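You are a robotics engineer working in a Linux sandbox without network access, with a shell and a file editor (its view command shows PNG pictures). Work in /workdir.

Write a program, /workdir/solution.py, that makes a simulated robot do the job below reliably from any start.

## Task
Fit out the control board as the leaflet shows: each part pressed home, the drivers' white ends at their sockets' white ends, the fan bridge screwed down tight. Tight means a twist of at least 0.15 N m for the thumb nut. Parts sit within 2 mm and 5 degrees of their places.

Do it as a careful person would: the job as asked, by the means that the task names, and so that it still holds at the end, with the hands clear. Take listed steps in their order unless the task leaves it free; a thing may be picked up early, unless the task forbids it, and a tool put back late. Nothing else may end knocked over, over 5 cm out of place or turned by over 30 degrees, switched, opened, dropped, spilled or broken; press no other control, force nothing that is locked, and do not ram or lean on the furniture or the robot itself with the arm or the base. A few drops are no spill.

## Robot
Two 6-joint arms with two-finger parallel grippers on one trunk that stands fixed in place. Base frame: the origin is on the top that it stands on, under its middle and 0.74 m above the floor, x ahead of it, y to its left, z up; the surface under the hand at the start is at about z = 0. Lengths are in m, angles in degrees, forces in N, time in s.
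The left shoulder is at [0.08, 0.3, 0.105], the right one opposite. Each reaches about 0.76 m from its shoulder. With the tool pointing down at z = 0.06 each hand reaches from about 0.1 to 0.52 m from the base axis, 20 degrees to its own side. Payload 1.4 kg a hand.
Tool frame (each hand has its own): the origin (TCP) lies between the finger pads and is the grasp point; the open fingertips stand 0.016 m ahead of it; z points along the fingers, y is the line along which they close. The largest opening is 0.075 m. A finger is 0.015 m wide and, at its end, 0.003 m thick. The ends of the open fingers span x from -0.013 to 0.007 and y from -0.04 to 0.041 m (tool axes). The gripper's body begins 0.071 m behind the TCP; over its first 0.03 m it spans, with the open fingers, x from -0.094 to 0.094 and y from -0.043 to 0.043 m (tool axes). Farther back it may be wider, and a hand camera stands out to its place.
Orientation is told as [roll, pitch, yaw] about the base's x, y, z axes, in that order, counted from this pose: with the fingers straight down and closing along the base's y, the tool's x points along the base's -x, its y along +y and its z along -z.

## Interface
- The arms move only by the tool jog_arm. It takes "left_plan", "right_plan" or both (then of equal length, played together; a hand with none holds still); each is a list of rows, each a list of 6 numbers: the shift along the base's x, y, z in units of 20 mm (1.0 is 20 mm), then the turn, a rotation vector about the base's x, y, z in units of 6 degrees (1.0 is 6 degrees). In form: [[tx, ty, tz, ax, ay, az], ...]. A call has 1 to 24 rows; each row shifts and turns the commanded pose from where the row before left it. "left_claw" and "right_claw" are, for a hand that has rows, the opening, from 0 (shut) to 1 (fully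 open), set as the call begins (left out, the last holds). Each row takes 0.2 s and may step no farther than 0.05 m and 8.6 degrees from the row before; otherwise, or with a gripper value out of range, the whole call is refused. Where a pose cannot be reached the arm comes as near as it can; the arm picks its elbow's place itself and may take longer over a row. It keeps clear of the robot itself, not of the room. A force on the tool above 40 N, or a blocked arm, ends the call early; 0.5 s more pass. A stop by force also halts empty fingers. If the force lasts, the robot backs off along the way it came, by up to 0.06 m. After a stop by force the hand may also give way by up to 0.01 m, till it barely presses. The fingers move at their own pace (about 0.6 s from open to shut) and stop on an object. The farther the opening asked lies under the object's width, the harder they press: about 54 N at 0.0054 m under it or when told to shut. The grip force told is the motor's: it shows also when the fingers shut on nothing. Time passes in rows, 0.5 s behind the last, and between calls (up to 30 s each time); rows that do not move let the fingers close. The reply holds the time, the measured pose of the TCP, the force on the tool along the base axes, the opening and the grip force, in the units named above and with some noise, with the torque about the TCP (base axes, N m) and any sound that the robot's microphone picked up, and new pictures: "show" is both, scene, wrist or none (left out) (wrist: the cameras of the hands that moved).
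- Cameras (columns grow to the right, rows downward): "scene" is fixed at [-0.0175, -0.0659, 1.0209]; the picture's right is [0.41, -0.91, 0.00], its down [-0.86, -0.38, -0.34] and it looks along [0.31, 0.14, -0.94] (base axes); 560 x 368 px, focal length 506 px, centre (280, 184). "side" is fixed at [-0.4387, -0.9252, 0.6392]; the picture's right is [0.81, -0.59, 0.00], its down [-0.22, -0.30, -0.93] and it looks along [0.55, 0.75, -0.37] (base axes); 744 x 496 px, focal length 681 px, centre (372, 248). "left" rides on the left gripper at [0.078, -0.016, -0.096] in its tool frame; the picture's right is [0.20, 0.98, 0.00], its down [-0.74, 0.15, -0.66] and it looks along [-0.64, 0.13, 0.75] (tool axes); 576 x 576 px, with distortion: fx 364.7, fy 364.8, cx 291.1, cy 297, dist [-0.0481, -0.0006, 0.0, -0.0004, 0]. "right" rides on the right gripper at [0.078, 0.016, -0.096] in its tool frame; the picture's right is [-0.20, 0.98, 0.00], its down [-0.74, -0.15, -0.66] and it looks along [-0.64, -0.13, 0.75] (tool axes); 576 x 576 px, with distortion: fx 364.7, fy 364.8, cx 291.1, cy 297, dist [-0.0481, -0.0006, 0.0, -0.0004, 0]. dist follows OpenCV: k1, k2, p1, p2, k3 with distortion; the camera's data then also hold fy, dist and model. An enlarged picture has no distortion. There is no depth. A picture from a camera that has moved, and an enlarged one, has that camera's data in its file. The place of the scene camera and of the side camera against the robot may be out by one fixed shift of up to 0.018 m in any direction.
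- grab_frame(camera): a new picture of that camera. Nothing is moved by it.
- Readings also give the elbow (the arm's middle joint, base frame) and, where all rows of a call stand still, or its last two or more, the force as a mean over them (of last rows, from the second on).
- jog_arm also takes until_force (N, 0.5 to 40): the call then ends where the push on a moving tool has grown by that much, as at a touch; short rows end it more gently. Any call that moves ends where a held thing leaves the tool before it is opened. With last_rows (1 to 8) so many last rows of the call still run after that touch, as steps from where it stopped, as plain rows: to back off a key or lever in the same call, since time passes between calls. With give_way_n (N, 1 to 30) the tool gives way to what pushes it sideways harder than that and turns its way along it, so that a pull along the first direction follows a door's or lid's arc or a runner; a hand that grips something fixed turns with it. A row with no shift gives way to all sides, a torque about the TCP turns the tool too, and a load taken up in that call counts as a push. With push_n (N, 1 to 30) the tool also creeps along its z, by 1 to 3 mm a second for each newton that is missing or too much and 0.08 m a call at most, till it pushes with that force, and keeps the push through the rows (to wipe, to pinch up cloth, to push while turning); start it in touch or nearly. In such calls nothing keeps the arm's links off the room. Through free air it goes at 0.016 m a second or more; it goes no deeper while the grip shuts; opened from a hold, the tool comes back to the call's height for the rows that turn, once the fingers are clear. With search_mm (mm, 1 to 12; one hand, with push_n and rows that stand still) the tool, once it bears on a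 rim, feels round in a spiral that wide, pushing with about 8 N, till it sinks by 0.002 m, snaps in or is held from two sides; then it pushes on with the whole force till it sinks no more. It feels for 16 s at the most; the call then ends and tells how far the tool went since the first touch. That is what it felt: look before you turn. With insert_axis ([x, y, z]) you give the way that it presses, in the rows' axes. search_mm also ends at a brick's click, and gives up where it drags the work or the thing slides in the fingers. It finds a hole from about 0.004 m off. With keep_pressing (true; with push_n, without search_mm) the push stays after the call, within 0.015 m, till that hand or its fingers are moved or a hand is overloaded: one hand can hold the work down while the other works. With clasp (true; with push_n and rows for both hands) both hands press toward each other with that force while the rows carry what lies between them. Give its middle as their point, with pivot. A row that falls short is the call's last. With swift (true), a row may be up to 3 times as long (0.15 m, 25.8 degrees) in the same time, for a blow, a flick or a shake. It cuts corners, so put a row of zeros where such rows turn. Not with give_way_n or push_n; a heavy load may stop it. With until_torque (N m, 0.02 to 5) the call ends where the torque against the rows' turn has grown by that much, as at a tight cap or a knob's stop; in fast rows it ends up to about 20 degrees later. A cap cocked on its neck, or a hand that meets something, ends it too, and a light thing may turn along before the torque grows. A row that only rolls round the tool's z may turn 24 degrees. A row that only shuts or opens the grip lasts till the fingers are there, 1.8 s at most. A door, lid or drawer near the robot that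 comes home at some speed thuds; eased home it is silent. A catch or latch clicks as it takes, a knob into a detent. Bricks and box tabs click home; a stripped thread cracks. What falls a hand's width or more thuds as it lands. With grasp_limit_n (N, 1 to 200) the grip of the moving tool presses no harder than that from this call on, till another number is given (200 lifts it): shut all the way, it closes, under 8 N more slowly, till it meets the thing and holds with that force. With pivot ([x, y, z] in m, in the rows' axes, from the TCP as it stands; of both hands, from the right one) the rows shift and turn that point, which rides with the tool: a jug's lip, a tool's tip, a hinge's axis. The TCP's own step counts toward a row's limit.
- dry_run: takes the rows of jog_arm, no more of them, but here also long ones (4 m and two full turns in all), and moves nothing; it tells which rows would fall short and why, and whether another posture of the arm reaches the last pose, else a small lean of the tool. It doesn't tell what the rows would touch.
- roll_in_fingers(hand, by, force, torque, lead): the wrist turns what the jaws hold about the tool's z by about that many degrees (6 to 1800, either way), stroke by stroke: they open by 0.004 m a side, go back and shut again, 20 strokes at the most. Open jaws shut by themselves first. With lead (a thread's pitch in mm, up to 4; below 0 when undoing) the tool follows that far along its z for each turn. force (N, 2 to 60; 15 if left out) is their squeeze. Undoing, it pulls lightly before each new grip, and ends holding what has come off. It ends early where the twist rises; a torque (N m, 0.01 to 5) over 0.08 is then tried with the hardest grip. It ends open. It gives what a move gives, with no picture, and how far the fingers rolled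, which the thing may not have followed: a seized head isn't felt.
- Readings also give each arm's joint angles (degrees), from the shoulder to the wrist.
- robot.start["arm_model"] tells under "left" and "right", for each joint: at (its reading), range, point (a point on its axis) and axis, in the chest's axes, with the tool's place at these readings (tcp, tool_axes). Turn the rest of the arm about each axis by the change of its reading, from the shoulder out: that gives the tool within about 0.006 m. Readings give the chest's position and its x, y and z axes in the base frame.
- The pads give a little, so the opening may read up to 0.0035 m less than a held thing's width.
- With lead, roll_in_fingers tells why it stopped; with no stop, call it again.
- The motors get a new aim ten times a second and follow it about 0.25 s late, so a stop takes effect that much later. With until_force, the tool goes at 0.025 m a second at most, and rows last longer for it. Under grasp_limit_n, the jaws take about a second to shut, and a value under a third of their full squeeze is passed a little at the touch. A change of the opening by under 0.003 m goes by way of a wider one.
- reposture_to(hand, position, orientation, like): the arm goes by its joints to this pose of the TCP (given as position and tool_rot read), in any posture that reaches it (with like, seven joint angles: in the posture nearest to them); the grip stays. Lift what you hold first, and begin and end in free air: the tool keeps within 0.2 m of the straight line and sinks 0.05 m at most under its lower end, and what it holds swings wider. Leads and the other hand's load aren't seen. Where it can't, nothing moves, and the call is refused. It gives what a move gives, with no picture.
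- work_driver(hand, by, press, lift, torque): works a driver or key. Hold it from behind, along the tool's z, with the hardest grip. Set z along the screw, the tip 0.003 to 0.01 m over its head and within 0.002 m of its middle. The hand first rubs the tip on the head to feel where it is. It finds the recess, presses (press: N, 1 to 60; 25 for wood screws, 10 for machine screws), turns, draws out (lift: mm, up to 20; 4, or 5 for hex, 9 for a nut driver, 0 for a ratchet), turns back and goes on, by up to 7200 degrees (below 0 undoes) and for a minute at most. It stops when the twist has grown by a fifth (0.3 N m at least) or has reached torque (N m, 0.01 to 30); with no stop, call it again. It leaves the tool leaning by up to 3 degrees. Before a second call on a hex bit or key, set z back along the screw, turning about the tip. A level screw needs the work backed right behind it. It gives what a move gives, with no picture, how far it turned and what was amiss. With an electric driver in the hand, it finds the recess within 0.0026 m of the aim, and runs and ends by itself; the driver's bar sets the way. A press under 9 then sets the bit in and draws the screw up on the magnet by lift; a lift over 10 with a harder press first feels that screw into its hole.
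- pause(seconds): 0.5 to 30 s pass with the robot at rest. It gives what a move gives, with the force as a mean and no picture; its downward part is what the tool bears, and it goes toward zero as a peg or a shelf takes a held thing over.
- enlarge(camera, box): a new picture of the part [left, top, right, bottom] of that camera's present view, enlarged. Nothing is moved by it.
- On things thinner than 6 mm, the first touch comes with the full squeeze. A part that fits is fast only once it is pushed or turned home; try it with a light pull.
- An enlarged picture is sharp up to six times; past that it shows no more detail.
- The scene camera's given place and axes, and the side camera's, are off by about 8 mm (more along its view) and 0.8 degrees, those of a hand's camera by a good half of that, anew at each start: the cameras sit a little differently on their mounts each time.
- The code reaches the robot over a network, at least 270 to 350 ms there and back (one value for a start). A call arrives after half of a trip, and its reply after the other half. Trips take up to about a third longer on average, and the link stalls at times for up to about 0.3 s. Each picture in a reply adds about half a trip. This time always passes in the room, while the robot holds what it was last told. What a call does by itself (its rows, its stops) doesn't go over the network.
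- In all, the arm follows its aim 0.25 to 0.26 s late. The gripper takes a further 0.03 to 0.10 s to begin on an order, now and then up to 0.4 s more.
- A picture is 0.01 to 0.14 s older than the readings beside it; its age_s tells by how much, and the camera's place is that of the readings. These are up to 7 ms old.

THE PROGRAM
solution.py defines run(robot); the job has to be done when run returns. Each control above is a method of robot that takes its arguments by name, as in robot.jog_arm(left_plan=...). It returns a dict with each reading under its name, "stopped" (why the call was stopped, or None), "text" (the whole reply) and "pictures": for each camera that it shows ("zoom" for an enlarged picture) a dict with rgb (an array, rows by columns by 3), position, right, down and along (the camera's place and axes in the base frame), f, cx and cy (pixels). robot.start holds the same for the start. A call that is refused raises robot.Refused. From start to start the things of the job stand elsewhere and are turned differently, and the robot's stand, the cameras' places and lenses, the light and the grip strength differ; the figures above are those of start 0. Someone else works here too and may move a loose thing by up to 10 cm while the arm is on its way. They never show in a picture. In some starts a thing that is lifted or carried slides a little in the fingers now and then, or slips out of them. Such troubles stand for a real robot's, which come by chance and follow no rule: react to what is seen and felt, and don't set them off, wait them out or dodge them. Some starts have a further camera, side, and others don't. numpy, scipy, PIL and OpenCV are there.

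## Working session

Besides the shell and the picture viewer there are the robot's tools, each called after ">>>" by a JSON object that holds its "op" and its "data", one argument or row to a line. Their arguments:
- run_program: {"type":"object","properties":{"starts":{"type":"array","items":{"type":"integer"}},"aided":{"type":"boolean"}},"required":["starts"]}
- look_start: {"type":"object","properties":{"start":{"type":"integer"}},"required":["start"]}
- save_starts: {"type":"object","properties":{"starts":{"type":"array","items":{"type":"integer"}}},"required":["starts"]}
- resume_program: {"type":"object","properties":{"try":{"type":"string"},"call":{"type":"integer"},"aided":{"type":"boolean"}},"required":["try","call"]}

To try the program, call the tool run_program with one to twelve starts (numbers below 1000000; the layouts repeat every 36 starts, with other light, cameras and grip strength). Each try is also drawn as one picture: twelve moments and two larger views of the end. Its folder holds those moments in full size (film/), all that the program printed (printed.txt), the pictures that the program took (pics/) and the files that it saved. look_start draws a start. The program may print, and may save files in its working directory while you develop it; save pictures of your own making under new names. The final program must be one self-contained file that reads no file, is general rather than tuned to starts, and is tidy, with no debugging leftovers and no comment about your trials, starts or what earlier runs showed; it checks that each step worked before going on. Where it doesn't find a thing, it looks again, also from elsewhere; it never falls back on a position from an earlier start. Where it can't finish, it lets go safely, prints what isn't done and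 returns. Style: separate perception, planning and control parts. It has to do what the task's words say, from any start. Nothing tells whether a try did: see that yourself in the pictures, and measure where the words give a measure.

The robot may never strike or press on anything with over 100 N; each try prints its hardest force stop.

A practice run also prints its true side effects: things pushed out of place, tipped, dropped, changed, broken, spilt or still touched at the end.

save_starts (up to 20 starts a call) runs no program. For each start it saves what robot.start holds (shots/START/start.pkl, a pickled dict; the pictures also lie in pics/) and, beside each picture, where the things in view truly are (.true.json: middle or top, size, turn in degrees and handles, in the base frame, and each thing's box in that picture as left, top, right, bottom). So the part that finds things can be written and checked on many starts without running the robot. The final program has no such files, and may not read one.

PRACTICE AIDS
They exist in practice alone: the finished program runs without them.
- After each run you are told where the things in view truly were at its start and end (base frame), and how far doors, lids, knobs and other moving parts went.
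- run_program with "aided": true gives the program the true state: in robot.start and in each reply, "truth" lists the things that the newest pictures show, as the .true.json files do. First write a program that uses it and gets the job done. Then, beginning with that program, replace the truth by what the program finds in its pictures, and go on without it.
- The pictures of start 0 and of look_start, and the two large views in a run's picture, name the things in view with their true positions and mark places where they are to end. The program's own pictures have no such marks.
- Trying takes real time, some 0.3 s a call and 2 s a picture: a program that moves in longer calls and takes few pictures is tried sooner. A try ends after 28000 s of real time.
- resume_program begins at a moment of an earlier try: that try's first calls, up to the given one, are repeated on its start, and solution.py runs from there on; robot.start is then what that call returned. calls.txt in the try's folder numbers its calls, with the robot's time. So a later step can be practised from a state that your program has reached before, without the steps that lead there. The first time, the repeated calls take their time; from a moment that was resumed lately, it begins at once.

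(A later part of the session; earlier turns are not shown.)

```bash
cd /workdir; cat src/30_fit.py src/45_parts.py
```

```text
# ======================================================================================
# Perception: pictures and fitting shapes to them
# ======================================================================================

class View:
    """An undistorted picture and the pose of the camera that took it."""

    def __init__(self, picture, camera=None, balance=(1.0, 1.0, 1.0)):
        self.rgb = picture["rgb"].astype(np.float32) * np.float32(balance)
        self.f, self.centre = float(picture["f"]), np.array([picture["cx"], picture["cy"]], float) - 0.5
        self.camera = camera_pose(picture) if camera is None else camera
        self.size = np.array(self.rgb.shape[1::-1])
        self._blurred = {}

    def blurred(self, sigma):
        if sigma not in self._blurred:
            self._blurred[sigma] = cv2.GaussianBlur(self.rgb, (0, 0), sigma)
        return self._blurred[sigma]

    def pixels(self, points):
        local = apply(inv(self.camera), points)
        return self.centre + self.f * local[..., :2] / np.maximum(local[..., 2:], 1.0)

    def depth(self, point):
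        return float(apply(inv(self.camera), point)[2])

    def slopes(self, pixels):
        return (pixels - self.centre) / self.f

    def rays(self, pixels):
        slopes = self.slopes(np.asarray(pixels, float))
        return np.concatenate([slopes, np.ones_like(slopes[..., :1])], -1) @ self.camera[:3, :3].T

    def on_level(self, pixels, height):
        rays = self.rays(pixels)
        return self.camera[:3, 3] + rays * (height - self.camera[2, 3]) / np.minimum(rays[..., 2:], -1e-3)

    def contains(self, pixels, margin=0.0):
        return np.all((pixels >= margin) & (pixels <= self.size - 1 - margin), axis=-1)

    def hidden(self, pixels, depths, blockers):
        """Which pixels show one of the blockers (shape, pose) in front of these depths."""
        out = np.zeros(len(pixels), bool)
        for shape, where in blockers:
            out |= shape.cast(inv(self.camera) @ where, self.slopes(pixels))[1] < depths
        return out


def camera_pose(picture):
    axes = np.column_stack([picture[k] for k in ("right", "down", "along")])
    return pose(np.array(picture["position"]) * 1000, Rotation.from_matrix(axes).as_matrix())


def sample(image, pixels):
    pixels = pixels.astype(np.float32)
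    return cv2.remap(image, pixels[..., 0], pixels[..., 1], cv2.INTER_LINEAR, borderMode=cv2.BORDER_REPLICATE)


class Outline:
    """Points on the edges of a shape that a view shows, and the materials on either side."""

    def __init__(self, view, shape, where, spacing, blockers=(), coarse=False):
        in_camera = inv(view.camera) @ where
        eye = inv(in_camera)[:3, 3]
        facing = (shape.face_normals @ eye > shape.face_offsets)[shape.edge_faces]
        shown = np.where(shape.smooth, facing[:, 0] != facing[:, 1], facing.any(1))
        shown = np.where(shape.decal, facing[:, 1], shown) & ~(shape.fine & coarse)
        ends = view.pixels(apply(where, shape.ends))
        shown &= (ends.max(1) > 0).all(1) & (ends.min(1) < view.size).all(1)
        along = ends[:, 1] - ends[:, 0]
        wanted = np.minimum(np.linalg.norm(along, axis=1), 2000) * shown / spacing
        counts = np.diff(np.floor(np.r_[0, np.cumsum(wanted)] + 0.5)).astype(int)
        edge = np.repeat(np.arange(len(counts)), counts)
        share = (np.arange(len(edge)) - np.repeat(np.cumsum(counts) - counts, counts) + 0.5) / counts[edge]
        points = shape.edge_points(edge, share, eye)
        pixels = view.pixels(apply(where, points))
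        inside = view.contains(pixels, 3)
        edge, share, points, pixels = edge[inside], share[inside], points[inside], pixels[inside]
        depths = apply(in_camera, points)[:, 2]
        normals = unit(along[edge][:, ::-1] * [1, -1])
        aside = normals * (0.5 + 0.5 * shape.radius[edge] * view.f / depths)[:, None]
        face, depth = shape.cast(in_camera, view.slopes(np.concatenate([pixels - aside, pixels + aside])))
        face, depth = face.reshape(2, -1), depth.reshape(2, -1)
        own = (face // shape.faces_each == shape.edge_faces[edge, 0] // shape.faces_each) & (face >= 0)
        keep = own.any(0) & (own | (depth > depths - 0.6)).all(0)
        materials = np.where(face >= 0, shape.face_materials[face], 0)
        parallel = np.sum(shape.face_normals[face[0]] * shape.face_normals[face[1]], axis=1) > 0.9
        keep &= ~((materials[0] == materials[1]) & parallel)
        keep[keep] = ~view.hidden(pixels[keep], depths[keep] - 0.5, blockers)
        self.edge, self.share, self.points = edge[keep], share[keep], points[keep]
        self.pixels, self.normals, self.materials = pixels[keep], normals[keep], materials[:, keep]

    def __len__(self):
        return len(self.edge)

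    def responses(self, view, span, step):
        """How much the picture looks like each edge at offsets across it, and its plain slope."""
        offsets = np.arange(-span - 3, span + 4) * step
        spots = self.pixels[:, None] + self.normals[:, None] * offsets[:, None]
        along = (self.normals[:, ::-1] * [1, -1])[:, None] * 1.5 * step
        image = view.blurred(0.7 * step)
        colour = (sample(image, spots - along) + sample(image, spots) + sample(image, spots + along)) / 3
        slope = (colour[:, 4:-2] - colour[:, 2:-4])
        mean = (colour[:, :-6] + colour[:, 6:] + colour[:, 3:-3]) / 3
        level = np.linalg.norm(mean, axis=2) + 60
        hue = unit(mean + 4)
        shade = np.sum(slope * hue, axis=2)
        tint = slope - shade[..., None] * hue
        before, after = self.materials
        order = np.sign(SHADE_RANK[after] - SHADE_RANK[before]) * (np.abs(SHADE_RANK[after] - SHADE_RANK[before]) > 1)
        change = HUES[after] - HUES[before]
        change = unit(change) * (np.linalg.norm(change, axis=1, keepdims=True) > 0.12)
        shade = np.where(order[:, None] == 0, np.abs(shade), np.maximum(shade * order[:, None], -0.25 * shade * order[:, None]))
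        tinted = np.einsum("pok,pk->po", tint, change)
        tinted = np.where(change.any(1)[:, None], tinted, 0.5 * np.linalg.norm(tint, axis=2))
        return np.maximum(shade + 2.0 * tinted, 0) / level, np.linalg.norm(slope, axis=2)

    def candidates(self, view, span, step, count=3):
        """Offsets in pixels of the likeliest edges near each point, and their strengths (0 to 1)."""
        response, slope = self.responses(view, span + 1, step)
        peaks = (slope[:, 1:-1] >= slope[:, :-2]) & (slope[:, 1:-1] > slope[:, 2:])
        strength = response[:, 1:-1] * peaks
        best = np.argsort(-strength, axis=1)[:, :count]
        left, middle, right = (np.take_along_axis(slope, best + k, 1) for k in range(3))
        offsets = best - span + np.clip(0.5 * (right - left) / np.maximum(2 * middle - left - right, 1e-6), -0.5, 0.5)
        strength = np.take_along_axis(strength, best, 1) ** 2
        return offsets * step, strength / (strength + 0.07 ** 2)

    def jacobian(self, view, where):
        """Pixels across each edge per mm of shift and per degree of turn of the shape."""
        lever = self.points @ where[:3, :3].T
        local = apply(inv(view.camera), lever + where[:3, 3])
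        sideways = np.sum(self.normals * local[:, :2], axis=1) / local[:, 2]
        gradient = (np.c_[self.normals, -sideways] * view.f / local[:, 2:]) @ view.camera[:3, :3].T
        return np.c_[gradient, np.radians(np.cross(lever, gradient))]


@dataclass
class Fit:
    """A fitted pose, its information matrix, and how well the picture bears it out."""
    pose: np.ndarray
    information: np.ndarray
    support: float = 0.0
    evidence: float = 0.0
    points: int = 0

    def spread(self):
        return np.sqrt(np.diag(np.linalg.inv(self.information)))


def belief(shift, turn):
    """Information matrix of a pose that is known to within so many mm and degrees."""
    return np.diag(np.r_[np.broadcast_to(shift, 3), np.broadcast_to(turn, 3)] ** -2.0)


def fit_shape(view, shape, start, prior, reach=1.5, blockers=(), expected=None, quick=False):
    """Moves a shape from its start pose till its edges lie on the picture's, up to `reach` mm away."""
    expected = start if expected is None else expected
    scale = view.f / max(view.depth(apply(start, shape.centre)), 60.0)
    ranges = [max(reach * scale, 3.0)]
    while ranges[-1] > 4.0:
        ranges.append(ranges[-1] / (2.5 if quick else 2.0))
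    where, information = start, prior
    for search in ranges + ([] if quick else [2.5]):
        step = max(1, int(round(search / 7)))
        outline = Outline(view, shape, where, 7.0 if quick or step > 1 else 4.0, blockers, coarse=search > 1.2 * scale)
        if len(outline) < 12:
            return Fit(where, prior)
        offsets, strengths = outline.candidates(view, int(np.ceil(search / step)), step)
        J = outline.jacobian(view, where)
        bias, move = difference(expected, where), np.zeros(6)
        for width in np.maximum(search * np.array([0.6, 0.45, 0.35, 0.25, 0.2]), 0.6):
            misses = offsets - (J @ move)[:, None]
            weights = strengths * np.exp(-0.5 * (misses / width) ** 2)
            total = weights.sum(1)
            target = (weights * offsets).sum(1) / (total + 1e-9)
            weight = total / (total + 0.25) / (4 * width) ** 2
            information = J.T @ (J * weight[:, None]) + prior
            move = np.linalg.solve(information, J.T @ (weight * target) + prior @ bias)
        where = nudged(where, move)
    misses = offsets - (J @ move)[:, None]
    found = (strengths * np.exp(-0.5 * (misses / 1.2) ** 2)).max(1)
    contrast = outline.materials[0] != outline.materials[1]
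    length = (7.0 if quick else 4.0) / scale
    evidence = length * np.sum(found - np.where(contrast, 0.45, 0.2))
    return Fit(where, information, float(found[contrast].mean()) if contrast.any() else 0.0, evidence, len(outline))


def likeness(rgb, material):
    """How much each colour looks like the material, whatever its shading (0 to 1)."""
    colour = np.float32(MATERIALS[material][0])
    tint, wanted = rgb - rgb.mean(-1, keepdims=True), colour - colour.mean()
    strength = np.linalg.norm(tint, axis=-1)
    off_hue = np.degrees(np.arccos(np.clip(tint @ unit(wanted) / (strength + 1e-3), -1, 1)))
    saturation = strength / (np.linalg.norm(rgb, axis=-1) + 25) / (np.linalg.norm(wanted) / np.linalg.norm(colour))
    return np.clip((24 - off_hue) / 10, 0, 1) * np.clip((saturation - 0.35) / 0.2, 0, 1)


def covered(view, shape, where, spacing):
    """Pixels on a grid that the shape covers, their materials and their depths."""
    corners = view.pixels(apply(where, shape.corners))
    lo, hi = np.maximum(corners.min(0), 0), np.minimum(corners.max(0), view.size - 1)
    grid = np.stack(np.meshgrid(*(np.arange(np.ceil(a / spacing), b / spacing) for a, b in zip(lo, hi))), -1)
    grid = grid.reshape(-1, 2) * spacing
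    face, depth = shape.cast(inv(view.camera) @ where, view.slopes(grid))
    return grid[face >= 0], shape.face_materials[face[face >= 0]], depth[face >= 0]


def colour_evidence(view, kind, where, blockers=()):
    """Area in mm2 of the picture whose colour speaks for the part being there, less that against."""
    if kind.colour is None:
        return 0.0
    scale = view.f / view.depth(apply(where, kind.shape.centre))
    pixels, materials, depths = covered(view, kind.shape, where, 0.6 * scale)
    seen = ~view.hidden(pixels, depths, blockers)
    if not seen.any():
        return 0.0
    alike = likeness(sample(view.blurred(0.7), pixels[None, seen])[0], kind.colour)
    body = materials[seen] == MATERIAL_INDEX[kind.colour]
    return 0.36 * float(np.sum(np.where(body, 1.3 * alike - 0.3, 0.3 - 0.8 * alike)))


def search_part(view, kind, centre, rotations, radius, blockers=(), keep=8):
    """Slides the part, in each rotation, over the picture round a point; the best poses first."""
    depth = view.depth(centre)
    zoom = min(2.0 * depth / view.f, 1.0)
    slide, half = int(radius * zoom * view.f / depth), int((radius + kind.shape.reach * 1.2 + 3) * zoom * view.f / depth)
    corner = view.pixels(centre) - half / zoom
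    grid = np.stack(np.meshgrid(*2 * [np.arange(2 * half + 1)]), -1) / zoom + corner
    image = sample(view.blurred(round(max(0.45 / zoom, 0.5), 1)), grid)
    usable = view.contains(grid)
    usable &= ~view.hidden(grid.reshape(-1, 2), depth + 10, blockers).reshape(usable.shape)
    level = np.linalg.norm(cv2.blur(image, (5, 5)), axis=2) + 60
    dx, dy = (cv2.Sobel(image, cv2.CV_32F, a, 1 - a) / 4 for a in (1, 0))
    angles = np.radians(np.arange(8) * 22.5)
    slopes = np.array([np.linalg.norm(dx * np.cos(a) + dy * np.sin(a), axis=2) / level for a in angles], np.float32)
    slopes = np.maximum(slopes - 0.7 * np.roll(slopes, 4, axis=0), 0) ** 2
    maps = [cv2.GaussianBlur(cv2.dilate(s / (s + 0.1 ** 2), np.ones((2, 2))), (0, 0), 0.8) - 0.3 for s in slopes]
    alike = likeness(image, kind.colour) if kind.colour else np.full(usable.shape, 0.25)
    maps = np.array(maps + [1.3 * alike - 0.3, 0.3 - 0.8 * alike], np.float32) * usable
    windows = sliding_window_view(maps, (2 * slide + 1, 2 * slide + 1), axis=(1, 2))
    found, pitch = [], 1.5 * view.f / depth
    for rotation in rotations:
        where = pose(centre - rotation @ kind.shape.centre, rotation)
        outline = Outline(view, kind.shape, where, pitch, coarse=True)
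        inner, materials, _ = covered(view, kind.shape, where, pitch)
        direction = np.round(np.degrees(np.arctan2(outline.normals[:, 1], outline.normals[:, 0])) / 22.5).astype(int) % 8
        layer = np.r_[direction, np.where(materials == MATERIAL_INDEX.get(kind.colour), 8, 9)]
        weights = np.r_[np.where(outline.materials[0] == outline.materials[1], 0.8, 1.5), np.full(len(inner), 2.25 * COLOUR_WEIGHT)]
        spots = np.round((np.concatenate([outline.pixels, inner]) - corner) * zoom).astype(int) - slide
        spots = np.clip(spots, 0, windows.shape[1] - 1)
        score = np.tensordot(np.float32(weights), windows[layer, spots[:, 1], spots[:, 0]], 1)
        row, column = np.unravel_index(score.argmax(), score.shape)
        shift = view.camera[:3, :2] @ (np.array([column, row]) - slide) / zoom * depth / view.f
        found.append((float(score.max()), shifted(where, shift)))
    found.sort(key=lambda item: -item[0])
    best = []
    for _, where in found:
        if len(best) < keep and all(pose_gap(where, other)[1] > 25 for other in best):
            best.append(where)
    return best


COLOUR_WEIGHT = 0.3


# ======================================================================================
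# Perception: the parts and what else lies about
# ======================================================================================

@dataclass(eq=False)
class Part:
    """A part as last seen; `covariance` tells how sure its pose is."""
    kind: Kind
    pose: np.ndarray
    covariance: np.ndarray
    home: bool = False

    @property
    def middle(self):
        return apply(self.pose, self.kind.shape.centre)


def loosened(covariance, shift, turn):
    return covariance + np.linalg.inv(belief(shift, turn))


def rotations_of(kind):
    ups = kind.rests if len(kind.rests) == 1 else (EZ, -EZ, EX, -EX, EY, -EY)
    span = kind.turns[1] if len(kind.turns) > 1 else 360
    step = min(15, 260 / kind.shape.reach)
    return [rot(EZ * heading) @ rot_between(up, EZ) for up in ups
            for heading in np.arange(0, span if up[2] else 360, step)]


def fit_in_views(views, kind, start, reach=2.5):
    """Fits a part in several views (view, blockers) in turn; the part, and the evidence for it."""
    where, covariance, evidence, support = start, np.linalg.inv(belief(8, 8)), 0.0, []
    for view, blockers in views:
        fit = fit_shape(view, kind.shape, where, np.linalg.inv(covariance), reach * max(1, kind.shape.reach / 35), blockers)
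        where, covariance = fit.pose, loosened(np.linalg.inv(fit.information), 0.8, 0.5)
        evidence += fit.evidence + COLOUR_WEIGHT * colour_evidence(view, kind, where, blockers)
        support.append(fit.support)
    return Part(kind, where, covariance), evidence, min(support)


def identify(views, kinds, centre, radius=12.0):
    """The likeliest part round a point, with the evidence for it and the share of its edges that show."""
    found = []
    for kind in kinds:
        for first in range(len(views)):
            ordered = views[first:] + views[:first]
            view, blockers = ordered[0]
            found += [fit_in_views(ordered, kind, start)
                      for start in search_part(view, kind, centre, rotations_of(kind), radius, blockers, keep=6)]
    return sorted(found, key=lambda option: -option[1])
```

```bash
cd /workdir; cat src/40_calibration.py src/50_space.py
```

```text
# ======================================================================================
# Perception: where the board, the hands and their cameras truly are
# ======================================================================================

class ArmModel:
    """The true pose of a tool and its camera, given the joint readings.

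    The errors are, in groups of six: the joints' zeros, their gains, their play, their sag,
    the pose of the arm's foot, and the pose of the camera on the hand.
    """
    USUAL = np.r_[np.zeros(12), -0.15, np.full(5, -0.04), np.zeros(18)]
    SPREAD = np.r_[np.full(6, 3.0), np.full(6, 0.35), np.full(6, 0.03), np.full(6, 0.4),
                   2, 2, 2, 0.6, 0.6, 0.05, 4, 4, 8, 0.5, 0.5, 0.5]

    def __init__(self, kinematics, told_mount):
        self.kinematics, self.told_mount = kinematics, told_mount
        self.adopt(self.USUAL.copy())

    def adopt(self, errors):
        self.errors = errors
        foot = pose(self.kinematics.base)
        self.foot = nudged(foot, errors[24:30]) @ inv(foot)
        self.mount = self.told_mount @ pose(errors[30:33], rot(errors[33:]))

    def terms(self, q, play):
        """What each joint's zero, gain, play and sag are multiplied by."""
        weight = apply(self.kinematics.forward(q), (-35, 0, -85))
        levers = np.degrees(self.kinematics.jacobian(q, weight)[2]) / 200
        return np.array([np.ones(6), (q - (0, 20, 90, 40, 90, 0)) / 100, play, levers])

    def bent(self, q, terms):
        return q + np.sum(self.errors[:24].reshape(4, 6) * terms, axis=0)

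    def tool(self, q, play=np.zeros(6)):
        return self.foot @ self.kinematics.forward(self.bent(q, self.terms(q, play)))

    def rough_joints(self, tools):
        """Readings for a stack of true tool poses, to within a degree."""
        return self.kinematics.joints(inv(self.foot) @ tools) - self.errors[:6]

    def joints(self, tool, play=np.zeros(6)):
        q = self.rough_joints(tool)
        return q if np.isnan(q).any() else 2 * q + self.errors[:6] - self.bent(q, self.terms(q, play))

    def sensitivity(self, q, terms, point):
        """The camera's pose, and how a point that rides with it moves with each error."""
        bent = self.bent(q, terms)
        camera = self.foot @ self.kinematics.forward(bent) @ self.mount
        joints = self.kinematics.jacobian(bent, apply(inv(self.foot), point))
        columns = [joints * row for row in terms]
        return camera, np.hstack(columns + [rigid_jacobian(pose(self.kinematics.base), point), rigid_jacobian(camera, point)])


def rigid_jacobian(frame, point):
    """Shift of a point and turn, per mm along and per degree about the axes of a frame that carries it."""
    axes = frame[:3, :3]
    return np.block([[axes, np.radians(np.cross(axes.T, point - frame[:3, 3])).T], [np.zeros((3, 3)), axes]])


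class Calibration:
    """Finds the board's place and both arms' errors together from their views of the board."""

    def __init__(self, models):
        self.models, self.board, self.sightings, self.mounts = models, None, [], {}
        spreads = np.r_[100, 100, 30, np.concatenate([m.SPREAD for m in models])]
        self.prior = np.diag(spreads ** -2.0)
        self.information = self.prior

    def columns(self, model):
        first = 3 + len(model.SPREAD) * self.models.index(model)
        return np.r_[0:3, first:first + len(model.SPREAD)]

    def jacobian(self, model, q, terms):
        """The camera's pose, and how the board's pose as seen by it depends on the unknowns."""
        camera, by_errors = model.sensitivity(q, terms, self.board[:3, 3])
        J = np.zeros((6, len(self.prior)))
        J[:, self.columns(model)] = np.hstack([-np.eye(6)[:, [0, 1, 5]], by_errors])
        joints = by_errors[:, :6]
        return camera, J, joints @ joints.T * 0.04 ** 2 + np.linalg.inv(belief(0.2, 0.04))

    def doubt(self, model, q):
        """Covariance of the board's pose as it would be seen from these joints."""
        _, J, noise = self.jacobian(model, q, model.terms(q, np.zeros(6)))
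        return J @ np.linalg.solve(self.information, J.T) + noise

    def add_mount(self, model, fit):
        """Takes in a fit of the gripper's own shape, made in the tool's frame."""
        mount = inv(fit.pose) @ model.mount
        to_mount = rigid_jacobian(model.mount, np.zeros(3))
        covariance = np.linalg.inv(fit.information) + np.linalg.inv(belief(0.4, 0.4))
        self.mounts[model] = (mount, to_mount.T @ np.linalg.solve(covariance, to_mount))
        self.solve()

    def add_board(self, model, q, play, camera, fit):
        if self.board is None:
            self.board = pose((*fit.pose[:2, 3], BOARD_HEIGHT), rot(EZ * heading_of(fit.pose)))
        self.sightings.append((model, q, model.terms(q, play), inv(camera) @ fit.pose, np.linalg.inv(fit.information)))
        self.solve()

    def solve(self):
        for sweep in range(4):
            gradient = self.prior @ np.r_[np.zeros(3), np.concatenate([m.errors - m.USUAL for m in self.models])]
            self.information = self.prior.copy()
            for model, (mount, weight) in self.mounts.items():
                columns, own = self.columns(model)[-6:], inv(mount) @ model.mount
                self.information[np.ix_(columns, columns)] += weight
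                gradient[columns] += weight @ np.r_[own[:3, 3], rotvec(own)]
            for model, q, terms, seen, covariance in self.sightings:
                camera, J, noise = self.jacobian(model, q, terms)
                miss, weight = difference(camera @ seen, self.board), np.linalg.inv(covariance + noise)
                if sweep >= 2:
                    weight = weight / (1 + miss @ weight @ miss / 30)
                self.information += J.T @ weight @ J
                gradient += J.T @ weight @ miss
            step = -np.linalg.solve(self.information, gradient)
            if self.board is not None:
                self.board = nudged(self.board, np.r_[step[:2], 0, 0, 0, step[2]])
            for model in self.models:
                model.adopt(model.errors + step[self.columns(model)[3:]])


def heading_of(T):
    return float(np.degrees(np.arctan2(T[1, 0], T[0, 0])))


def fit_gripper(view, opening):
    """The gripper's pose in a view whose camera is given in the tool's frame."""
    shape, fits = gripper_shape(opening), []
    for depth in (-12, -4, 4, 12):
        start = pose(view.camera[:3, 2] * depth)
        fits.append(fit_shape(view, shape, start, belief(6, 0.5), reach=9, quick=True))
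    best = max(fits, key=lambda fit: fit.evidence)
    return fit_shape(view, shape, best.pose, belief(10, 0.5), reach=2, expected=np.eye(4))


def patches_of(mask, brush):
    """Outlines of the patches in a mask, with their holes filled and what is thinner than the brush cut off."""
    mask = cv2.morphologyEx(np.uint8(mask), cv2.MORPH_CLOSE, np.ones((5, 5)))
    cv2.drawContours(mask, cv2.findContours(mask, cv2.RETR_EXTERNAL, cv2.CHAIN_APPROX_SIMPLE)[0], -1, 1, cv2.FILLED)
    mask = cv2.morphologyEx(mask, cv2.MORPH_OPEN, cv2.getStructuringElement(cv2.MORPH_ELLIPSE, (int(brush) | 1,) * 2))
    return [contour[:, 0] for contour in cv2.findContours(mask, cv2.RETR_EXTERNAL, cv2.CHAIN_APPROX_SIMPLE)[0]]


def rectangle_round(points):
    """Pose and sides of the least rectangle round points that lie level; x runs along its long side."""
    middle, sides, turn = cv2.minAreaRect(np.float32(points[:, :2]))
    return pose((*middle, points[0, 2]), rot(EZ * (turn + 90 * (sides[1] > sides[0])))), np.array(sorted(sides)[::-1])


def board_by_colour(view, near):
    """Rough poses of the board, from the green patch of about its size that lies nearest to a point."""
    image = view.blurred(1.0)
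    green = image[..., 1] - np.maximum(image[..., 0], image[..., 2]) > 0.12 * image[..., 1] + 4
    patches = [rectangle_round(view.on_level(outline, 8.0)) for outline in patches_of(green, 10 * view.f / view.depth(near))]
    patches = [(where, sides) for where, sides in patches if 140 < sides[0] < 290 and 85 < sides[1] < 190]
    if not patches:
        return []
    where, sides = min(patches, key=lambda patch: np.linalg.norm(patch[0][:3, 3] - near))
    where = shifted(where, (where[:3, 3] - view.camera[:3, 3]) * (np.sqrt(197 * 128 / np.prod(sides)) - 1))
    return [where @ pose(rotation=rot(EZ * turn)) @ pose((0, -3, BOARD_HEIGHT - 8)) for turn in (0, 180)]


def find_board(view, expected, doubt, blockers):
    """The board's pose in a view, or None; `expected` is known to within `doubt` mm."""
    loose = belief(25, 6)
    starts = [expected] if doubt < 30 else []
    for attempt in (starts, None):
        if attempt is None:
            attempt = [nudged(start, np.r_[np.zeros(3), tilt]) for start in board_by_colour(view, expected[:3, 3])
                       for tilt in (np.zeros(3), 4 * EX, -4 * EX, 4 * EY, -4 * EY)]
        fits = [fit_shape(view, BOARD, start, loose, reach=10, blockers=blockers, quick=True) for start in attempt]
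        if fits:
            best = max(fits, key=lambda fit: fit.evidence)
            best = fit_shape(view, BOARD, best.pose, loose, reach=3, blockers=blockers)
            if best.support > 0.6:
                return best
    return None


# ======================================================================================
# Planning: free space, routes and viewpoints
# ======================================================================================

DOWN = np.diag([-1.0, 1.0, -1.0])


def box_between(where, lo, hi):
    """A box is the pose of its middle and its half sizes."""
    return where @ pose((np.asarray(lo) + hi) / 2), (np.asarray(hi, float) - lo) / 2


def bounding_box(shape, where):
    return box_between(where, shape.lo.min(0), shape.hi.max(0))


def solid_boxes(shape, where):
    return [box_between(where, lo, hi) for lo, hi in zip(shape.lo, shape.hi) if hi[2] - lo[2] > 1.5]


def box_gaps(points, radii, boxes, within):
    """For each set of spheres, the least distance to each box (`within` at most)."""
    gaps = np.full((len(points), len(boxes)), float(within))
    flat = points.reshape(-1, 3)
    owner, radii = np.repeat(np.arange(len(points)), points.shape[1]), np.tile(radii, len(points))
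    low = np.flatnonzero(flat[:, 2] - radii < 50 + within)
    sets = [(flat[rows], owner[rows], radii[rows], flat[rows].T.copy()) for rows in (low, slice(None))]
    for k, (where, half) in enumerate(boxes):
        middle, extent = where[:3, 3], np.abs(where[:3, :3]) @ half + within
        spots, owners, sizes, axes = sets[int(middle[2] + extent[2] > 50 + within)]
        near = np.flatnonzero(np.abs(axes[0] - middle[0]) < extent[0] + sizes)
        near = near[(np.abs(spots[near, 1:] - middle[1:]) < extent[1:] + sizes[near, None]).all(1)]
        beyond = np.abs((spots[near] - middle) @ where[:3, :3]) - half
        distance = np.linalg.norm(np.maximum(beyond, 0), axis=1) + np.minimum(beyond.max(1), 0)
        np.minimum.at(gaps[:, k], owners[near], distance - sizes[near])
    return gaps


def finger_points(opening, shut_to):
    """Points on the outer faces of the open fingers and on the edges of their inner faces when shut."""
    points = []
    for z in (16, 14.5, 11, 7, 3, -2, -8, -15, -23, -32, -41, -52, -69):
        back, front, inner, outer = (np.interp(-z, -FINGER[:, 0], column) for column in FINGER.T[1:])
        across = np.linspace(back, front, int((front - back) / (3.5 + 0.14 * (16 - z))) + 2)
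        for side in (-1, 1):
            points += [(x, side * (opening / 2 + outer), z) for x in across]
            points += [(x, side * (shut_to / 2 + inner), z) for x in (back, front)]
    return points


class Reach:
    """Where one arm can go, and how close it then comes to the things around."""

    def __init__(self, model):
        self.model, self.kinematics = model, model.kinematics
        self.side = np.sign(self.kinematics.base[1])

    def hand(self, opening, shut_to=None, load=None):
        """Spheres in the tool's frame that cover the hand, and a load (shape, pose) in it."""
        points = finger_points(opening, opening if shut_to is None else shut_to)
        points += [(x, y, z) for x in (-94, -69, -44, -19, 6) for y in (-45, -22, 0, 22, 45) for z in (-69, -90)]
        points += list(apply(self.model.told_mount, list(itertools.product((-11, 0, 11), (-11, 0, 11), (0, -14, -28)))))
        points = np.array(points)
        radii = 0.03 * np.maximum(np.linalg.norm(points - (0, 0, 10), axis=1) - 20, 0)
        extra = [(-44, 0, -115, 34), (-44, 0, -140, 34), (10, 0, -135, 10), (35, 0, -128, 10), (60, 0, -120, 10)]
        if load is not None:
            shape, where = load
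            lo, hi = shape.lo.min(0), shape.hi.max(0)
            grid = itertools.product(*(np.linspace(a, b, int((b - a) / 14) + 2) for a, b in zip(lo, hi)))
            extra += [(*point, 0.5) for point in apply(where, list(grid))]
        return np.r_[np.c_[points, radii], extra]

    def limbs(self, tools):
        return apply(self.model.foot, self.kinematics.limbs(inv(self.model.foot) @ tools))

    def gaps(self, tools, hand, boxes, within):
        """Distances of hand and arm to each box, to the arm itself and to the table, for a stack of tool poses."""
        points = np.einsum("kij,nj->kni", tools[:, :3, :3], hand[:, :3]) + tools[:, None, :3, 3]
        limbs = self.limbs(tools)
        forearm = [limbs[:, 1] + share * (limbs[:, 2] - limbs[:, 1]) for share in (0.3, 0.55, 0.8)]
        arm = np.concatenate([limbs[:, 1:], np.stack(forearm, 1)], 1)
        spheres, radii = np.concatenate([points, arm], 1), np.r_[hand[:, 3], 50, 46, 40, 42, 36, 36, 36]
        table = (spheres[..., 2] - radii).min(1)
        upper = limbs[:, 1] - limbs[:, 0]
        from_shoulder = points[:, ::4] - limbs[:, :1]
        share = np.clip(np.einsum("kni,ki->kn", from_shoulder, upper) / self.kinematics.upper ** 2, 0, 1)
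        own = (np.linalg.norm(from_shoulder - share[..., None] * upper[:, None], axis=2) - hand[::4, 3] - 38).min(1)
        return np.minimum(np.c_[box_gaps(spheres, radii, boxes, within), own, table], within)

    def joint_costs(self, tools):
        margin = self.kinematics.margin(self.model.rough_joints(tools))
        return np.where(margin > 2.5, (np.maximum(9 - margin, 0) / 6) ** 2, np.inf)

    def costs(self, tools, hand, boxes, comfort=6.0, table=True):
        """How awkward each tool pose is: 0 in open space, infinite where it can't be had."""
        costs = self.joint_costs(tools)
        for rows in np.array_split(np.flatnonzero(np.isfinite(costs)), np.isfinite(costs).sum() // 400 + 1):
            if len(rows):
                gaps = self.gaps(tools[rows], hand, boxes, comfort)[:, :None if table else -1]
                costs[rows] += np.where(gaps.min(1) > 0.2, 2 * np.sum((1 - gaps / comfort) ** 2, axis=1), np.inf)
        return costs

    def bulk(self, q):
        """Boxes round the arm as it stands, for the other arm to keep clear of."""
        tool = self.model.tool(q)
        limbs = self.limbs(tool)
        boxes = [box_between(tool, (-100, -65, -150), (15, 65, 16)), box_between(tool, (0, -40, -140), (115, 40, -80))]
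        for a, b in zip(limbs[:-1], limbs[1:]):
            boxes.append(box_between(pose(a, rot_between(EZ, b - a)), (-45, -45, -45), (45, 45, np.linalg.norm(b - a) + 45)))
        return boxes

    def lifted(self, q, shift):
        """Joints with the tool shifted, as nearly as the arm can."""
        moved = self.kinematics.joints(shifted(self.kinematics.forward(q), shift))
        return np.clip(q if np.isnan(moved).any() else moved, *(self.kinematics.range + (1.5, -1.5)).T)

    def ways(self, start, goal, hand):
        """Ways from joints to joints: straight, then raised and drawn in more and more, then by detours."""
        steps = int(max(np.abs(goal - start).max() / 6, 2)) + 1
        swell = np.sin(np.linspace(0, np.pi, steps))[:, None]
        chance = np.random.default_rng(0)
        plain = [(np.zeros(6), *option) for option in sorted(itertools.product((0, 50, 110), (0, 48, 66, 100, 160)), key=sum)]
        detours = [(chance.normal(0, 8 + k / 4, 6), 0, 66) for k in range(60)]
        for bulge, inward, level in plain + detours:
            way = [start]
            for q, share in zip(np.linspace(start, goal, steps) + swell * bulge, np.minimum(2 * swell, 1)):
                tool = self.model.tool(q)
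                lowest = (apply(tool, hand[:, :3])[:, 2] - hand[:, 3]).min()
                outward = unit((tool[:3, 3] - self.kinematics.base) * (1, 1, 0))
                way.append(self.lifted(q, EZ * max(level - lowest, 0) - outward * inward * share))
            yield np.array(way + [goal])

    def route(self, start, goal, hand, boxes, margin=14.0):
        """The first way that keeps the margin, or else the clearest that will do."""
        best = (4 - margin, None)
        for way in self.ways(start, goal, hand):
            tools = np.array([self.model.tool(q) for q in resample(way, self.kinematics, 0.35)])
            gaps = self.gaps(tools, hand, boxes, margin).min(1)
            run = np.r_[0, np.cumsum(np.linalg.norm(np.diff(tools[:, :3, 3], axis=0), axis=1))]
            wanted = np.minimum(margin, np.minimum(gaps[0] + 0.2 * run, gaps[-1] + 0.2 * (run[-1] - run)) - 1)
            slack = np.nan_to_num(gaps - wanted, nan=-99).min()
            if slack >= 0:
                return way
            best = max(best, (slack, way), key=lambda option: option[0])
        return best[1]

    def viewpoints(self, target, distances, boxes, margin=20.0, sight=(0.0, -0.33, 1.0)):
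        """Tool poses from which the camera has a free sight of a point, and the directions of sight."""
        turns = itertools.product(range(-40, 50, 10), (-30, -15, 0, 15, 30), range(-180, 180, 20))
        rotations = Rotation.from_euler("yxz", list(turns), degrees=True).as_matrix() @ DOWN
        ray = self.model.mount[:3, :3] @ unit(np.array(sight))
        rotations = rotations[(rotations @ ray)[:, 2] < -0.6]
        tools = np.tile(np.eye(4), (len(distances), len(rotations), 1, 1))
        tools[..., :3, :3] = rotations
        for row, distance in zip(tools, distances):
            row[:, :3, 3] = target - rotations @ (self.model.mount[:3, 3] + ray * distance)
        tools = tools.reshape(-1, 4, 4)
        tools = tools[self.joint_costs(tools) < 0.3]
        tools = tools[self.gaps(tools, self.hand(FULL_OPENING)[::2], boxes, margin).min(1) >= margin]
        sights = tools[:, :3, :3] @ ray
        along = target - sights[:, None] * np.arange(24, min(distances), 10)[:, None]
        apart = box_gaps(target[None, None], np.zeros(1), boxes, 9.0)[0] > 2
        free = (box_gaps(along, np.full(along.shape[1], 8.0), boxes, 1.0)[:, apart] > 0).all(1)
        return tools[free], sights[free]


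def resample(way, kinematics, pace=1.0, ease=False):
    """Joint angles along a way, a row's step apart at most; with `ease`, gentler at both ends."""
    dense = np.concatenate([np.linspace(a, b, int(np.abs(b - a).max() / 2) + 1, endpoint=False)
                            for a, b in zip(way[:-1], way[1:])] + [way[-1:]])
    tools = [kinematics.forward(q) for q in dense]
    sizes = [max(np.divide(pose_gap(a, b), (40, 7.5)).max(), 1e-6) for a, b in zip(tools[:-1], tools[1:])]
    run = np.r_[0, np.cumsum(np.maximum(sizes, np.abs(np.diff(dense, axis=0)).max(1) / 10))] / pace
    count = int(np.ceil(run[-1])) + 2 * ease
    speeds = np.minimum(1.0, 0.35 * np.minimum(np.arange(count), np.arange(count)[::-1]) + 0.3) if ease else np.ones(count)
    marks = np.r_[0, np.cumsum(speeds)] / speeds.sum() * run[-1]
    return np.column_stack([np.interp(marks, run, column) for column in dense.T])
```

```bash
cd /workdir; cat src/55_grasps.py src/60_control.py
```

```text
# ======================================================================================
# Planning: grasps, and setting a part down to grasp it anew
# ======================================================================================

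SPARE_OPENING = 11.0
SET_DOWN_COST = 8.0


@dataclass
class Grasps:
    """Tool poses in a part's frame; those of one `family` differ by a shift only."""
    poses: np.ndarray
    widths: np.ndarray
    costs: np.ndarray
    family: np.ndarray


@lru_cache(maxsize=None)
def grasps_of(kind):
    rows, upright = [], len(kind.rests) == 1
    leans = [0] if upright else np.arange(-180, 180, 5)
    places = np.array(list(itertools.product([0] if upright else np.arange(-12, 7, 2.0), np.arange(0, 19, 1.0 if upright else 1.5))))
    for family, ((heading, width, length, bottom, top), flip, lean) in enumerate(itertools.product(kind.holds, (0, 180), leans)):
        closing = rot(EZ * (heading + flip)) @ EX
        approach = rot(closing * lean) @ -EZ
        R = np.column_stack([np.cross(closing, approach), closing, approach])
        grid = np.array(list(itertools.product(np.linspace(-0.47, 0.47, 15) * length, np.linspace(-0.47, 0.47, 15) * (top - bottom))))
        face = (np.outer(grid[:, 0], np.cross(EZ, closing)) + np.outer(grid[:, 1], EZ)) @ R
        x, z = face[:, 0] + places[:, :1], face[:, 2] + places[:, 1:]
        back, front = (np.interp(-z, -FINGER[:, 0], FINGER[:, k]) for k in (1, 2))
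        on_pad = (z < 15.5) & (z > -6) & (x > back + 0.5) & (x < front - 0.5)
        share = on_pad.mean(1) + 1e-6
        askew = np.abs(on_pad @ grid[:, 0]) / (share * len(grid))
        costs = (45 / (share * length * (top - bottom))) ** 2 + (askew / 4) ** 2 + 2.0 * (1 - share) ** 2
        costs += (min(abs(lean), 60) / 60) ** 2 + ((places[:, 1] - 9) / 14) ** 2
        for k in np.flatnonzero(costs < costs.min() + 2.8):
            origin = EZ * (top + bottom) / 2 - R @ (places[k, 0], 0, places[k, 1])
            rows.append((pose(origin, R), width, costs[k], family))
    return Grasps(*(np.array(column) for column in zip(*rows)))


def grasp_costs(reach, grasps, where, boxes, among=None, spare=SPARE_OPENING):
    """The cost of each grasp (or of those among them) on a part that has this pose."""
    costs = np.full(len(grasps.poses), np.inf)
    wanted = np.ones(len(costs), bool) if among is None else among
    wanted = wanted & np.isfinite(floor_costs(grasps, where))
    for width in np.unique(grasps.widths[wanted]):
        rows = np.flatnonzero(wanted & (grasps.widths == width))
        costs[rows] = reach.costs(where @ grasps.poses[rows], reach.hand(width + spare, width), boxes)
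    return costs


def floor_costs(grasps, where):
    """The part of each grasp's cost that comes from the table alone, roughly."""
    corners = np.array([(-6.3, 15.5, 0), (6.2, 15, 0), (-94, -52, 3), (-94, -90, 4), (86, -89, 3), (104, -110, 4)])
    up = (where @ grasps.poses)[:, 2]
    gaps = (up[:, [0, 2]] @ corners[:, :2].T + up[:, 3:] - corners[:, 2]).min(1)
    return np.where(gaps > 0.2, 2 * np.maximum(1 - gaps / 6, 0) ** 2, np.inf)


def resting_pose(kind, spot, up, heading):
    R = rot(EZ * heading) @ rot_between(up, EZ)
    middle = R @ kind.shape.centre
    return pose((spot[0] - middle[0], spot[1] - middle[1], -(kind.shape.corners @ R[2]).min()), R)


@dataclass
class Move:
    """One arm takes a part with this grasp and leaves it at the target; `cost` counts later moves too."""
    cost: float
    arm: int
    grasp: int
    target: np.ndarray
    final: bool


class MovePlanner:
    """Finds the next move of a part toward its place; `boxes` holds the obstacles for each arm."""

    def __init__(self, reaches, kind, boxes, spots):
        self.reaches, self.kind, self.boxes, self.spots = reaches, kind, boxes, spots
        self.grasps = grasps_of(kind)

    def taking(self, where):
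        """Cost of taking the part from this pose, by arm and grasp."""
        return np.array([grasp_costs(reach, self.grasps, where, boxes) for reach, boxes in zip(self.reaches, self.boxes)])

    def seating(self, seat):
        """Cost of bringing the part into its place, by arm and grasp, and the pose that it then has."""
        goals = [seat @ pose(rotation=rot(EZ * turn)) for turn in self.kind.turns]
        costs = []
        for goal, (reach, boxes) in itertools.product(goals, zip(self.reaches, self.boxes)):
            home = grasp_costs(reach, self.grasps, goal, boxes, spare=5)
            partly = grasp_costs(reach, self.grasps, shifted(goal, EZ * (self.kind.pins - 4)), boxes, ~np.isfinite(home), 5)
            costs.append(np.minimum(home, partly + 4))
        costs = np.array(costs).reshape(len(goals), len(self.reaches), -1)
        return costs.min(0), np.array(goals)[costs.argmin(0)]

    def through(self, values, rests):
        """The cheapest way to each resting pose, given what each arm's grasps have cost so far."""
        moves = []
        for up in rests:
            poses = np.array([resting_pose(self.kind, spot, up, heading) for spot in self.spots for heading in range(0, 360, 20)])
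            costs = np.full((len(poses),) + values.shape, np.inf, np.float32)
            for arm, (reach, boxes) in enumerate(zip(self.reaches, self.boxes)):
                total = values[arm] + self.grasps.costs + floor_costs(self.grasps, poses[0])
                order = np.argsort(total)[:np.isfinite(total).sum()]
                chosen = order[np.unique(self.grasps.family[order], return_index=True)[1]]
                for width in np.unique(self.grasps.widths[chosen]):
                    rows = chosen[self.grasps.widths[chosen] == width]
                    tools = (poses[:, None] @ self.grasps.poses[rows]).reshape(-1, 4, 4)
                    found = reach.costs(tools, reach.hand(width + SPARE_OPENING)[::-3], boxes, comfort=16, table=False)
                    costs[:, arm, rows] = found.reshape(len(poses), -1) + total[rows]
            for where, table in zip(poses, costs):
                arm, grasp = np.unravel_index(table.argmin(), table.shape)
                moves.append(Move(float(table[arm, grasp]) + SET_DOWN_COST, arm, grasp, where, False))
        return moves

    def aside(self, where):
        """The cheapest move that sets the part down elsewhere."""
        moves = self.through(self.taking(where), self.kind.rests)
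        return min(moves, key=lambda move: move.cost + 3 * (1 - move.target[2, 2]), default=None)

    def toward(self, where, seat):
        """The first move of the cheapest plan of up to three moves; its cost is infinite if there is none."""
        taking = self.taking(where)
        seating, goals = self.seating(seat)
        direct = taking + self.grasps.costs + seating
        arm, grasp = np.unravel_index(direct.argmin(), direct.shape)
        best = Move(direct[arm, grasp], arm, grasp, goals[arm, grasp], True)
        if best.cost < 1.5 * SET_DOWN_COST or not self.spots:
            return best
        firsts, lasts = self.through(taking, self.kind.rests), self.through(seating, self.kind.rests)
        onward = [last.cost - SET_DOWN_COST for last in lasts]
        for first, rest in zip(firsts, onward):
            best = min(best, replace(first, cost=first.cost + rest), key=lambda move: move.cost)
        if best.cost > 3.5 * SET_DOWN_COST:
            for first in sorted(firsts, key=lambda move: move.cost)[:30:3]:
                if first.cost < np.inf:
                    seconds = self.through(self.taking(first.target), self.kind.rests[:1])
                    rest = min(second.cost + rest for second, rest in zip(seconds, onward))
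                    best = min(best, replace(first, cost=first.cost + rest), key=lambda move: move.cost)
        return best


def free_spots(boxes, near, radius, clutter=(), count=4):
    """Places on the table with most room round them, some way apart, where a part of this radius can lie."""
    grid = np.array(list(itertools.product(range(130, 460, 15), range(-330, 331, 15), [2.0])))
    room = box_gaps(grid[:, None], np.zeros(1), boxes, radius + 90).min(1)
    if len(clutter):
        room = np.minimum(room, np.linalg.norm(grid[:, None, :2] - clutter, axis=2).min(1) + 10)
    worth = np.where(room > radius + 16, room - 0.1 * np.linalg.norm(grid - near, axis=1), -np.inf)
    spots = []
    while len(spots) < count and worth.max() > -np.inf:
        spots.append(grid[worth.argmax()])
        worth[np.linalg.norm(grid - spots[-1], axis=1) < 85] = -np.inf
    return spots


# ======================================================================================
# Control
# ======================================================================================

class Setback(Exception):
    """A step did not go as planned and has to be tried afresh."""


class Arm:
    """One arm: its readings, its command, and moves that allow for the friction in its joints."""
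    ROW = np.array([20.0, 20.0, 20.0, 6.0, 6.0, 6.0])
    PLAY = np.array([0.15, 0.05, 0.05, 0.05, 0.05, 0.05])
    FRICTION = np.array([0.38, 1.1, 0.75, 0.42, 0.56, 0.55])
    STEP_ERROR = np.array([0.15, 0.2, 0.18, 0.1, 0.1, 0.1])

    def __init__(self, robot, side):
        self.robot, self.side = robot, side
        start = robot.start
        self.kinematics = Kinematics(start["arm_model"][side], np.array(start["chest position"]))
        self.model = ArmModel(self.kinematics, inv(self.told_tool(start)) @ camera_pose(start["pictures"][side]))
        self.reach = Reach(self.model)
        self.q, self.play, self.trim = self.kinematics.joints(self.told_tool(start)), np.zeros(6), np.eye(4)
        self.aim, self.in_step = self.q, False
        self.lead = {-1: -self.FRICTION, 1: self.FRICTION.copy()}
        self.opening, self.load = FULL_OPENING, None
        self.take(start)

    # Readings

    def told_tool(self, reply):
        turn = Rotation.from_euler("xyz", reply[self.side + "_tool_rot"], degrees=True).as_matrix()
        return pose(np.array(reply[self.side + "_position"]) * 1000, turn @ DOWN)

    def note(self, told_tool):
        q = self.kinematics.joints(told_tool)
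        self.play, self.q = np.clip(self.play + (q - self.q) / self.PLAY, -1, 1), q

    def take(self, reply):
        self.note(self.told_tool(reply))
        self.gap = reply[self.side + "_finger_gap"] * 1000
        self.force = np.array(reply[self.side + "_contact_force"])
        return reply

    @property
    def tool(self):
        return self.trim @ self.model.tool(self.q, self.play)

    def joints_for(self, tool):
        q = self.model.joints(inv(self.trim) @ tool, self.play)
        if self.kinematics.margin(q) < -3:
            raise Setback(f"the {self.side} arm can't reach there")
        return q

    def view(self, point=None, radius=0.0):
        """A picture of the whole field of the hand's camera, or enlarged round a point."""
        box = np.array([0, 0, 576, 576])
        if point is not None:
            lens = self.robot.start["pictures"][self.side]
            local = apply(inv(self.tool @ self.model.mount), point)
            half = np.clip(lens["f"] * radius / local[2], 48, 288)
            slopes = local[:2] / local[2]
            middle = np.clip(lens["f"] * slopes * (1 - 0.048 * slopes @ slopes) + (lens["cx"], lens["cy"]), half, 576 - half)
            box = np.tile(np.round(middle - half), 2) + np.repeat([0, np.floor(2 * half)], 2)
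        picture = self.robot.enlarge(camera=self.side, box=[int(v) for v in np.clip(box, 0, 576)])["pictures"]["zoom"]
        self.note(camera_pose(picture) @ inv(self.model.told_mount))
        return View(picture, self.tool @ self.model.mount)

    def blockers(self):
        """What of the hand stands in its camera's way."""
        return [(gripper_shape(round(self.gap)), self.tool)]

    # Commands

    def jog(self, path, opening=None, **options):
        """Commands the joints along a path, a row for each point of it."""
        path = np.clip(path, self.kinematics.range[:, 0] + 0.3, self.kinematics.range[:, 1] - 0.3)
        if opening is not None:
            self.opening = opening
            options[self.side + "_claw"] = float(np.clip(opening / FULL_OPENING, 0, 1))
        for first in range(0, len(path), 24):
            tools = [self.kinematics.forward(q) for q in [self.aim, *path[first:first + 24]]]
            rows = [(difference(b, a) / self.ROW).round(7).tolist() for a, b in zip(tools[:-1], tools[1:])]
            reply = self.take(self.robot.jog_arm(**{self.side + "_plan": rows}, **options))
            self.aim = path[first:first + 24][-1]
            if reply["stopped"] or "out of reach" in reply["text"]:
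                self.aim, self.in_step = self.q, False
                raise Setback(f"the {self.side} arm stopped early: {reply['stopped'] or 'out of reach'}")
        return reply

    def restart_at(self, q):
        """Goes a short way by the joints; after that the command is exactly known again."""
        tool = self.kinematics.forward(q)
        angles = Rotation.from_matrix(tool[:3, :3] @ DOWN).as_euler("xyz", degrees=True)
        self.take(self.robot.reposture_to(hand=self.side, position=(tool[:3, 3] / 1000).tolist(), orientation=angles.tolist(),
                                          like=np.insert(q, 2, 0.0).tolist()))
        self.aim, self.in_step = q, True

    def slack(self):
        """The command's lead on the joints at which they have no urge either way."""
        return (self.lead[1] + self.lead[-1]) / 2

    def follow(self, way, pace=1.0, opening=None, dwell=2):
        """Moves along joint waypoints, leading each joint by its friction, and then relaxes."""
        path = resample(np.array(way), self.kinematics, pace, ease=np.abs(way[-1] - way[0]).max() > 3)
        ways, leads = np.zeros(6), []
        for move in np.diff(path, axis=0):
            ways = np.where(np.abs(move) > 0.02, np.sign(move), ways)
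            leads.append(np.select([ways > 0, ways < 0], [self.lead[1], self.lead[-1]], self.slack()))
        commands = [self.aim, *(path[1:] + leads)]
        commands = np.concatenate([resample(np.array(pair), self.kinematics, 1.12)[1:] for pair in zip(commands[:-1], commands[1:])])
        return self.jog([*commands, *[commands[-1]] * dwell, path[-1] + self.slack()], opening)

    def glide(self, tool, pace=0.3, opening=None):
        """Moves the tool along a straight line."""
        start = self.tool
        step = difference(tool, start)
        count = int(np.linalg.norm(step[:3]) / 10) + 1
        self.follow([self.q] + [self.joints_for(nudged(start, step * (k + 1) / count)) for k in range(count)], pace, opening)

    def nudge(self, step):
        """Turns the joints by small amounts, and learns from how far they went."""
        before = self.q
        self.follow([before, before + step])
        for joint in np.flatnonzero(np.abs(step) > 0.02):
            way = int(np.sign(step[joint]))
            short = before[joint] + step[joint] - self.q[joint]
            self.lead[way][joint] += np.clip(0.5 * short, -0.15, 0.15)

    def settle(self, tool, point=(0, 0, 0), tolerance=(0.5, 0.5, 1.0, 1.2, 1.2, 1.2), rounds=5):
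        """Brings a point of the tool to its goal with as few and as light joints as will do."""
        tolerance = np.asarray(tolerance, float)
        for remaining in range(rounds, -1, -1):
            now = self.tool @ pose(point)
            error = difference(tool @ pose(point), now) / tolerance
            if np.abs(error).max() <= 1 or not remaining:
                return np.abs(error).max() <= 1
            J = self.kinematics.jacobian(self.q + self.model.errors[:6], now[:3, 3]) / tolerance[:, None]
            options = []
            for used in itertools.product((0.0, 1.0), repeat=6):
                A = J * used
                step = np.linalg.solve(A.T @ A + 0.01 * np.eye(6), A.T @ error)
                options.append((np.sum((error - A @ step) ** 2) + np.sum((A * self.STEP_ERROR) ** 2) + 1e6 * (not any(used)), step))
            self.nudge(min(options, key=lambda option: option[0])[1])

    def raised(self, tool, height):
        """The pose from which the shoulder alone brings the tool down by this height to the one given."""
        q = self.joints_for(tool)
        q[1] += height / self.kinematics.jacobian(q, tool[:3, 3])[2, 1]
        return self.trim @ self.model.tool(q, self.play)

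    def lower(self, height, dwell=2):
        """Lowers the tool by the shoulder alone; the other joints stay where their friction holds them."""
        step = -np.eye(6)[1] * height / self.kinematics.jacobian(self.q, self.tool[:3, 3])[2, 1]
        return self.follow([self.q, self.q + step], 0.1, dwell=dwell)

    def grip(self, opening):
        return self.jog([self.aim] * 2, opening)
```

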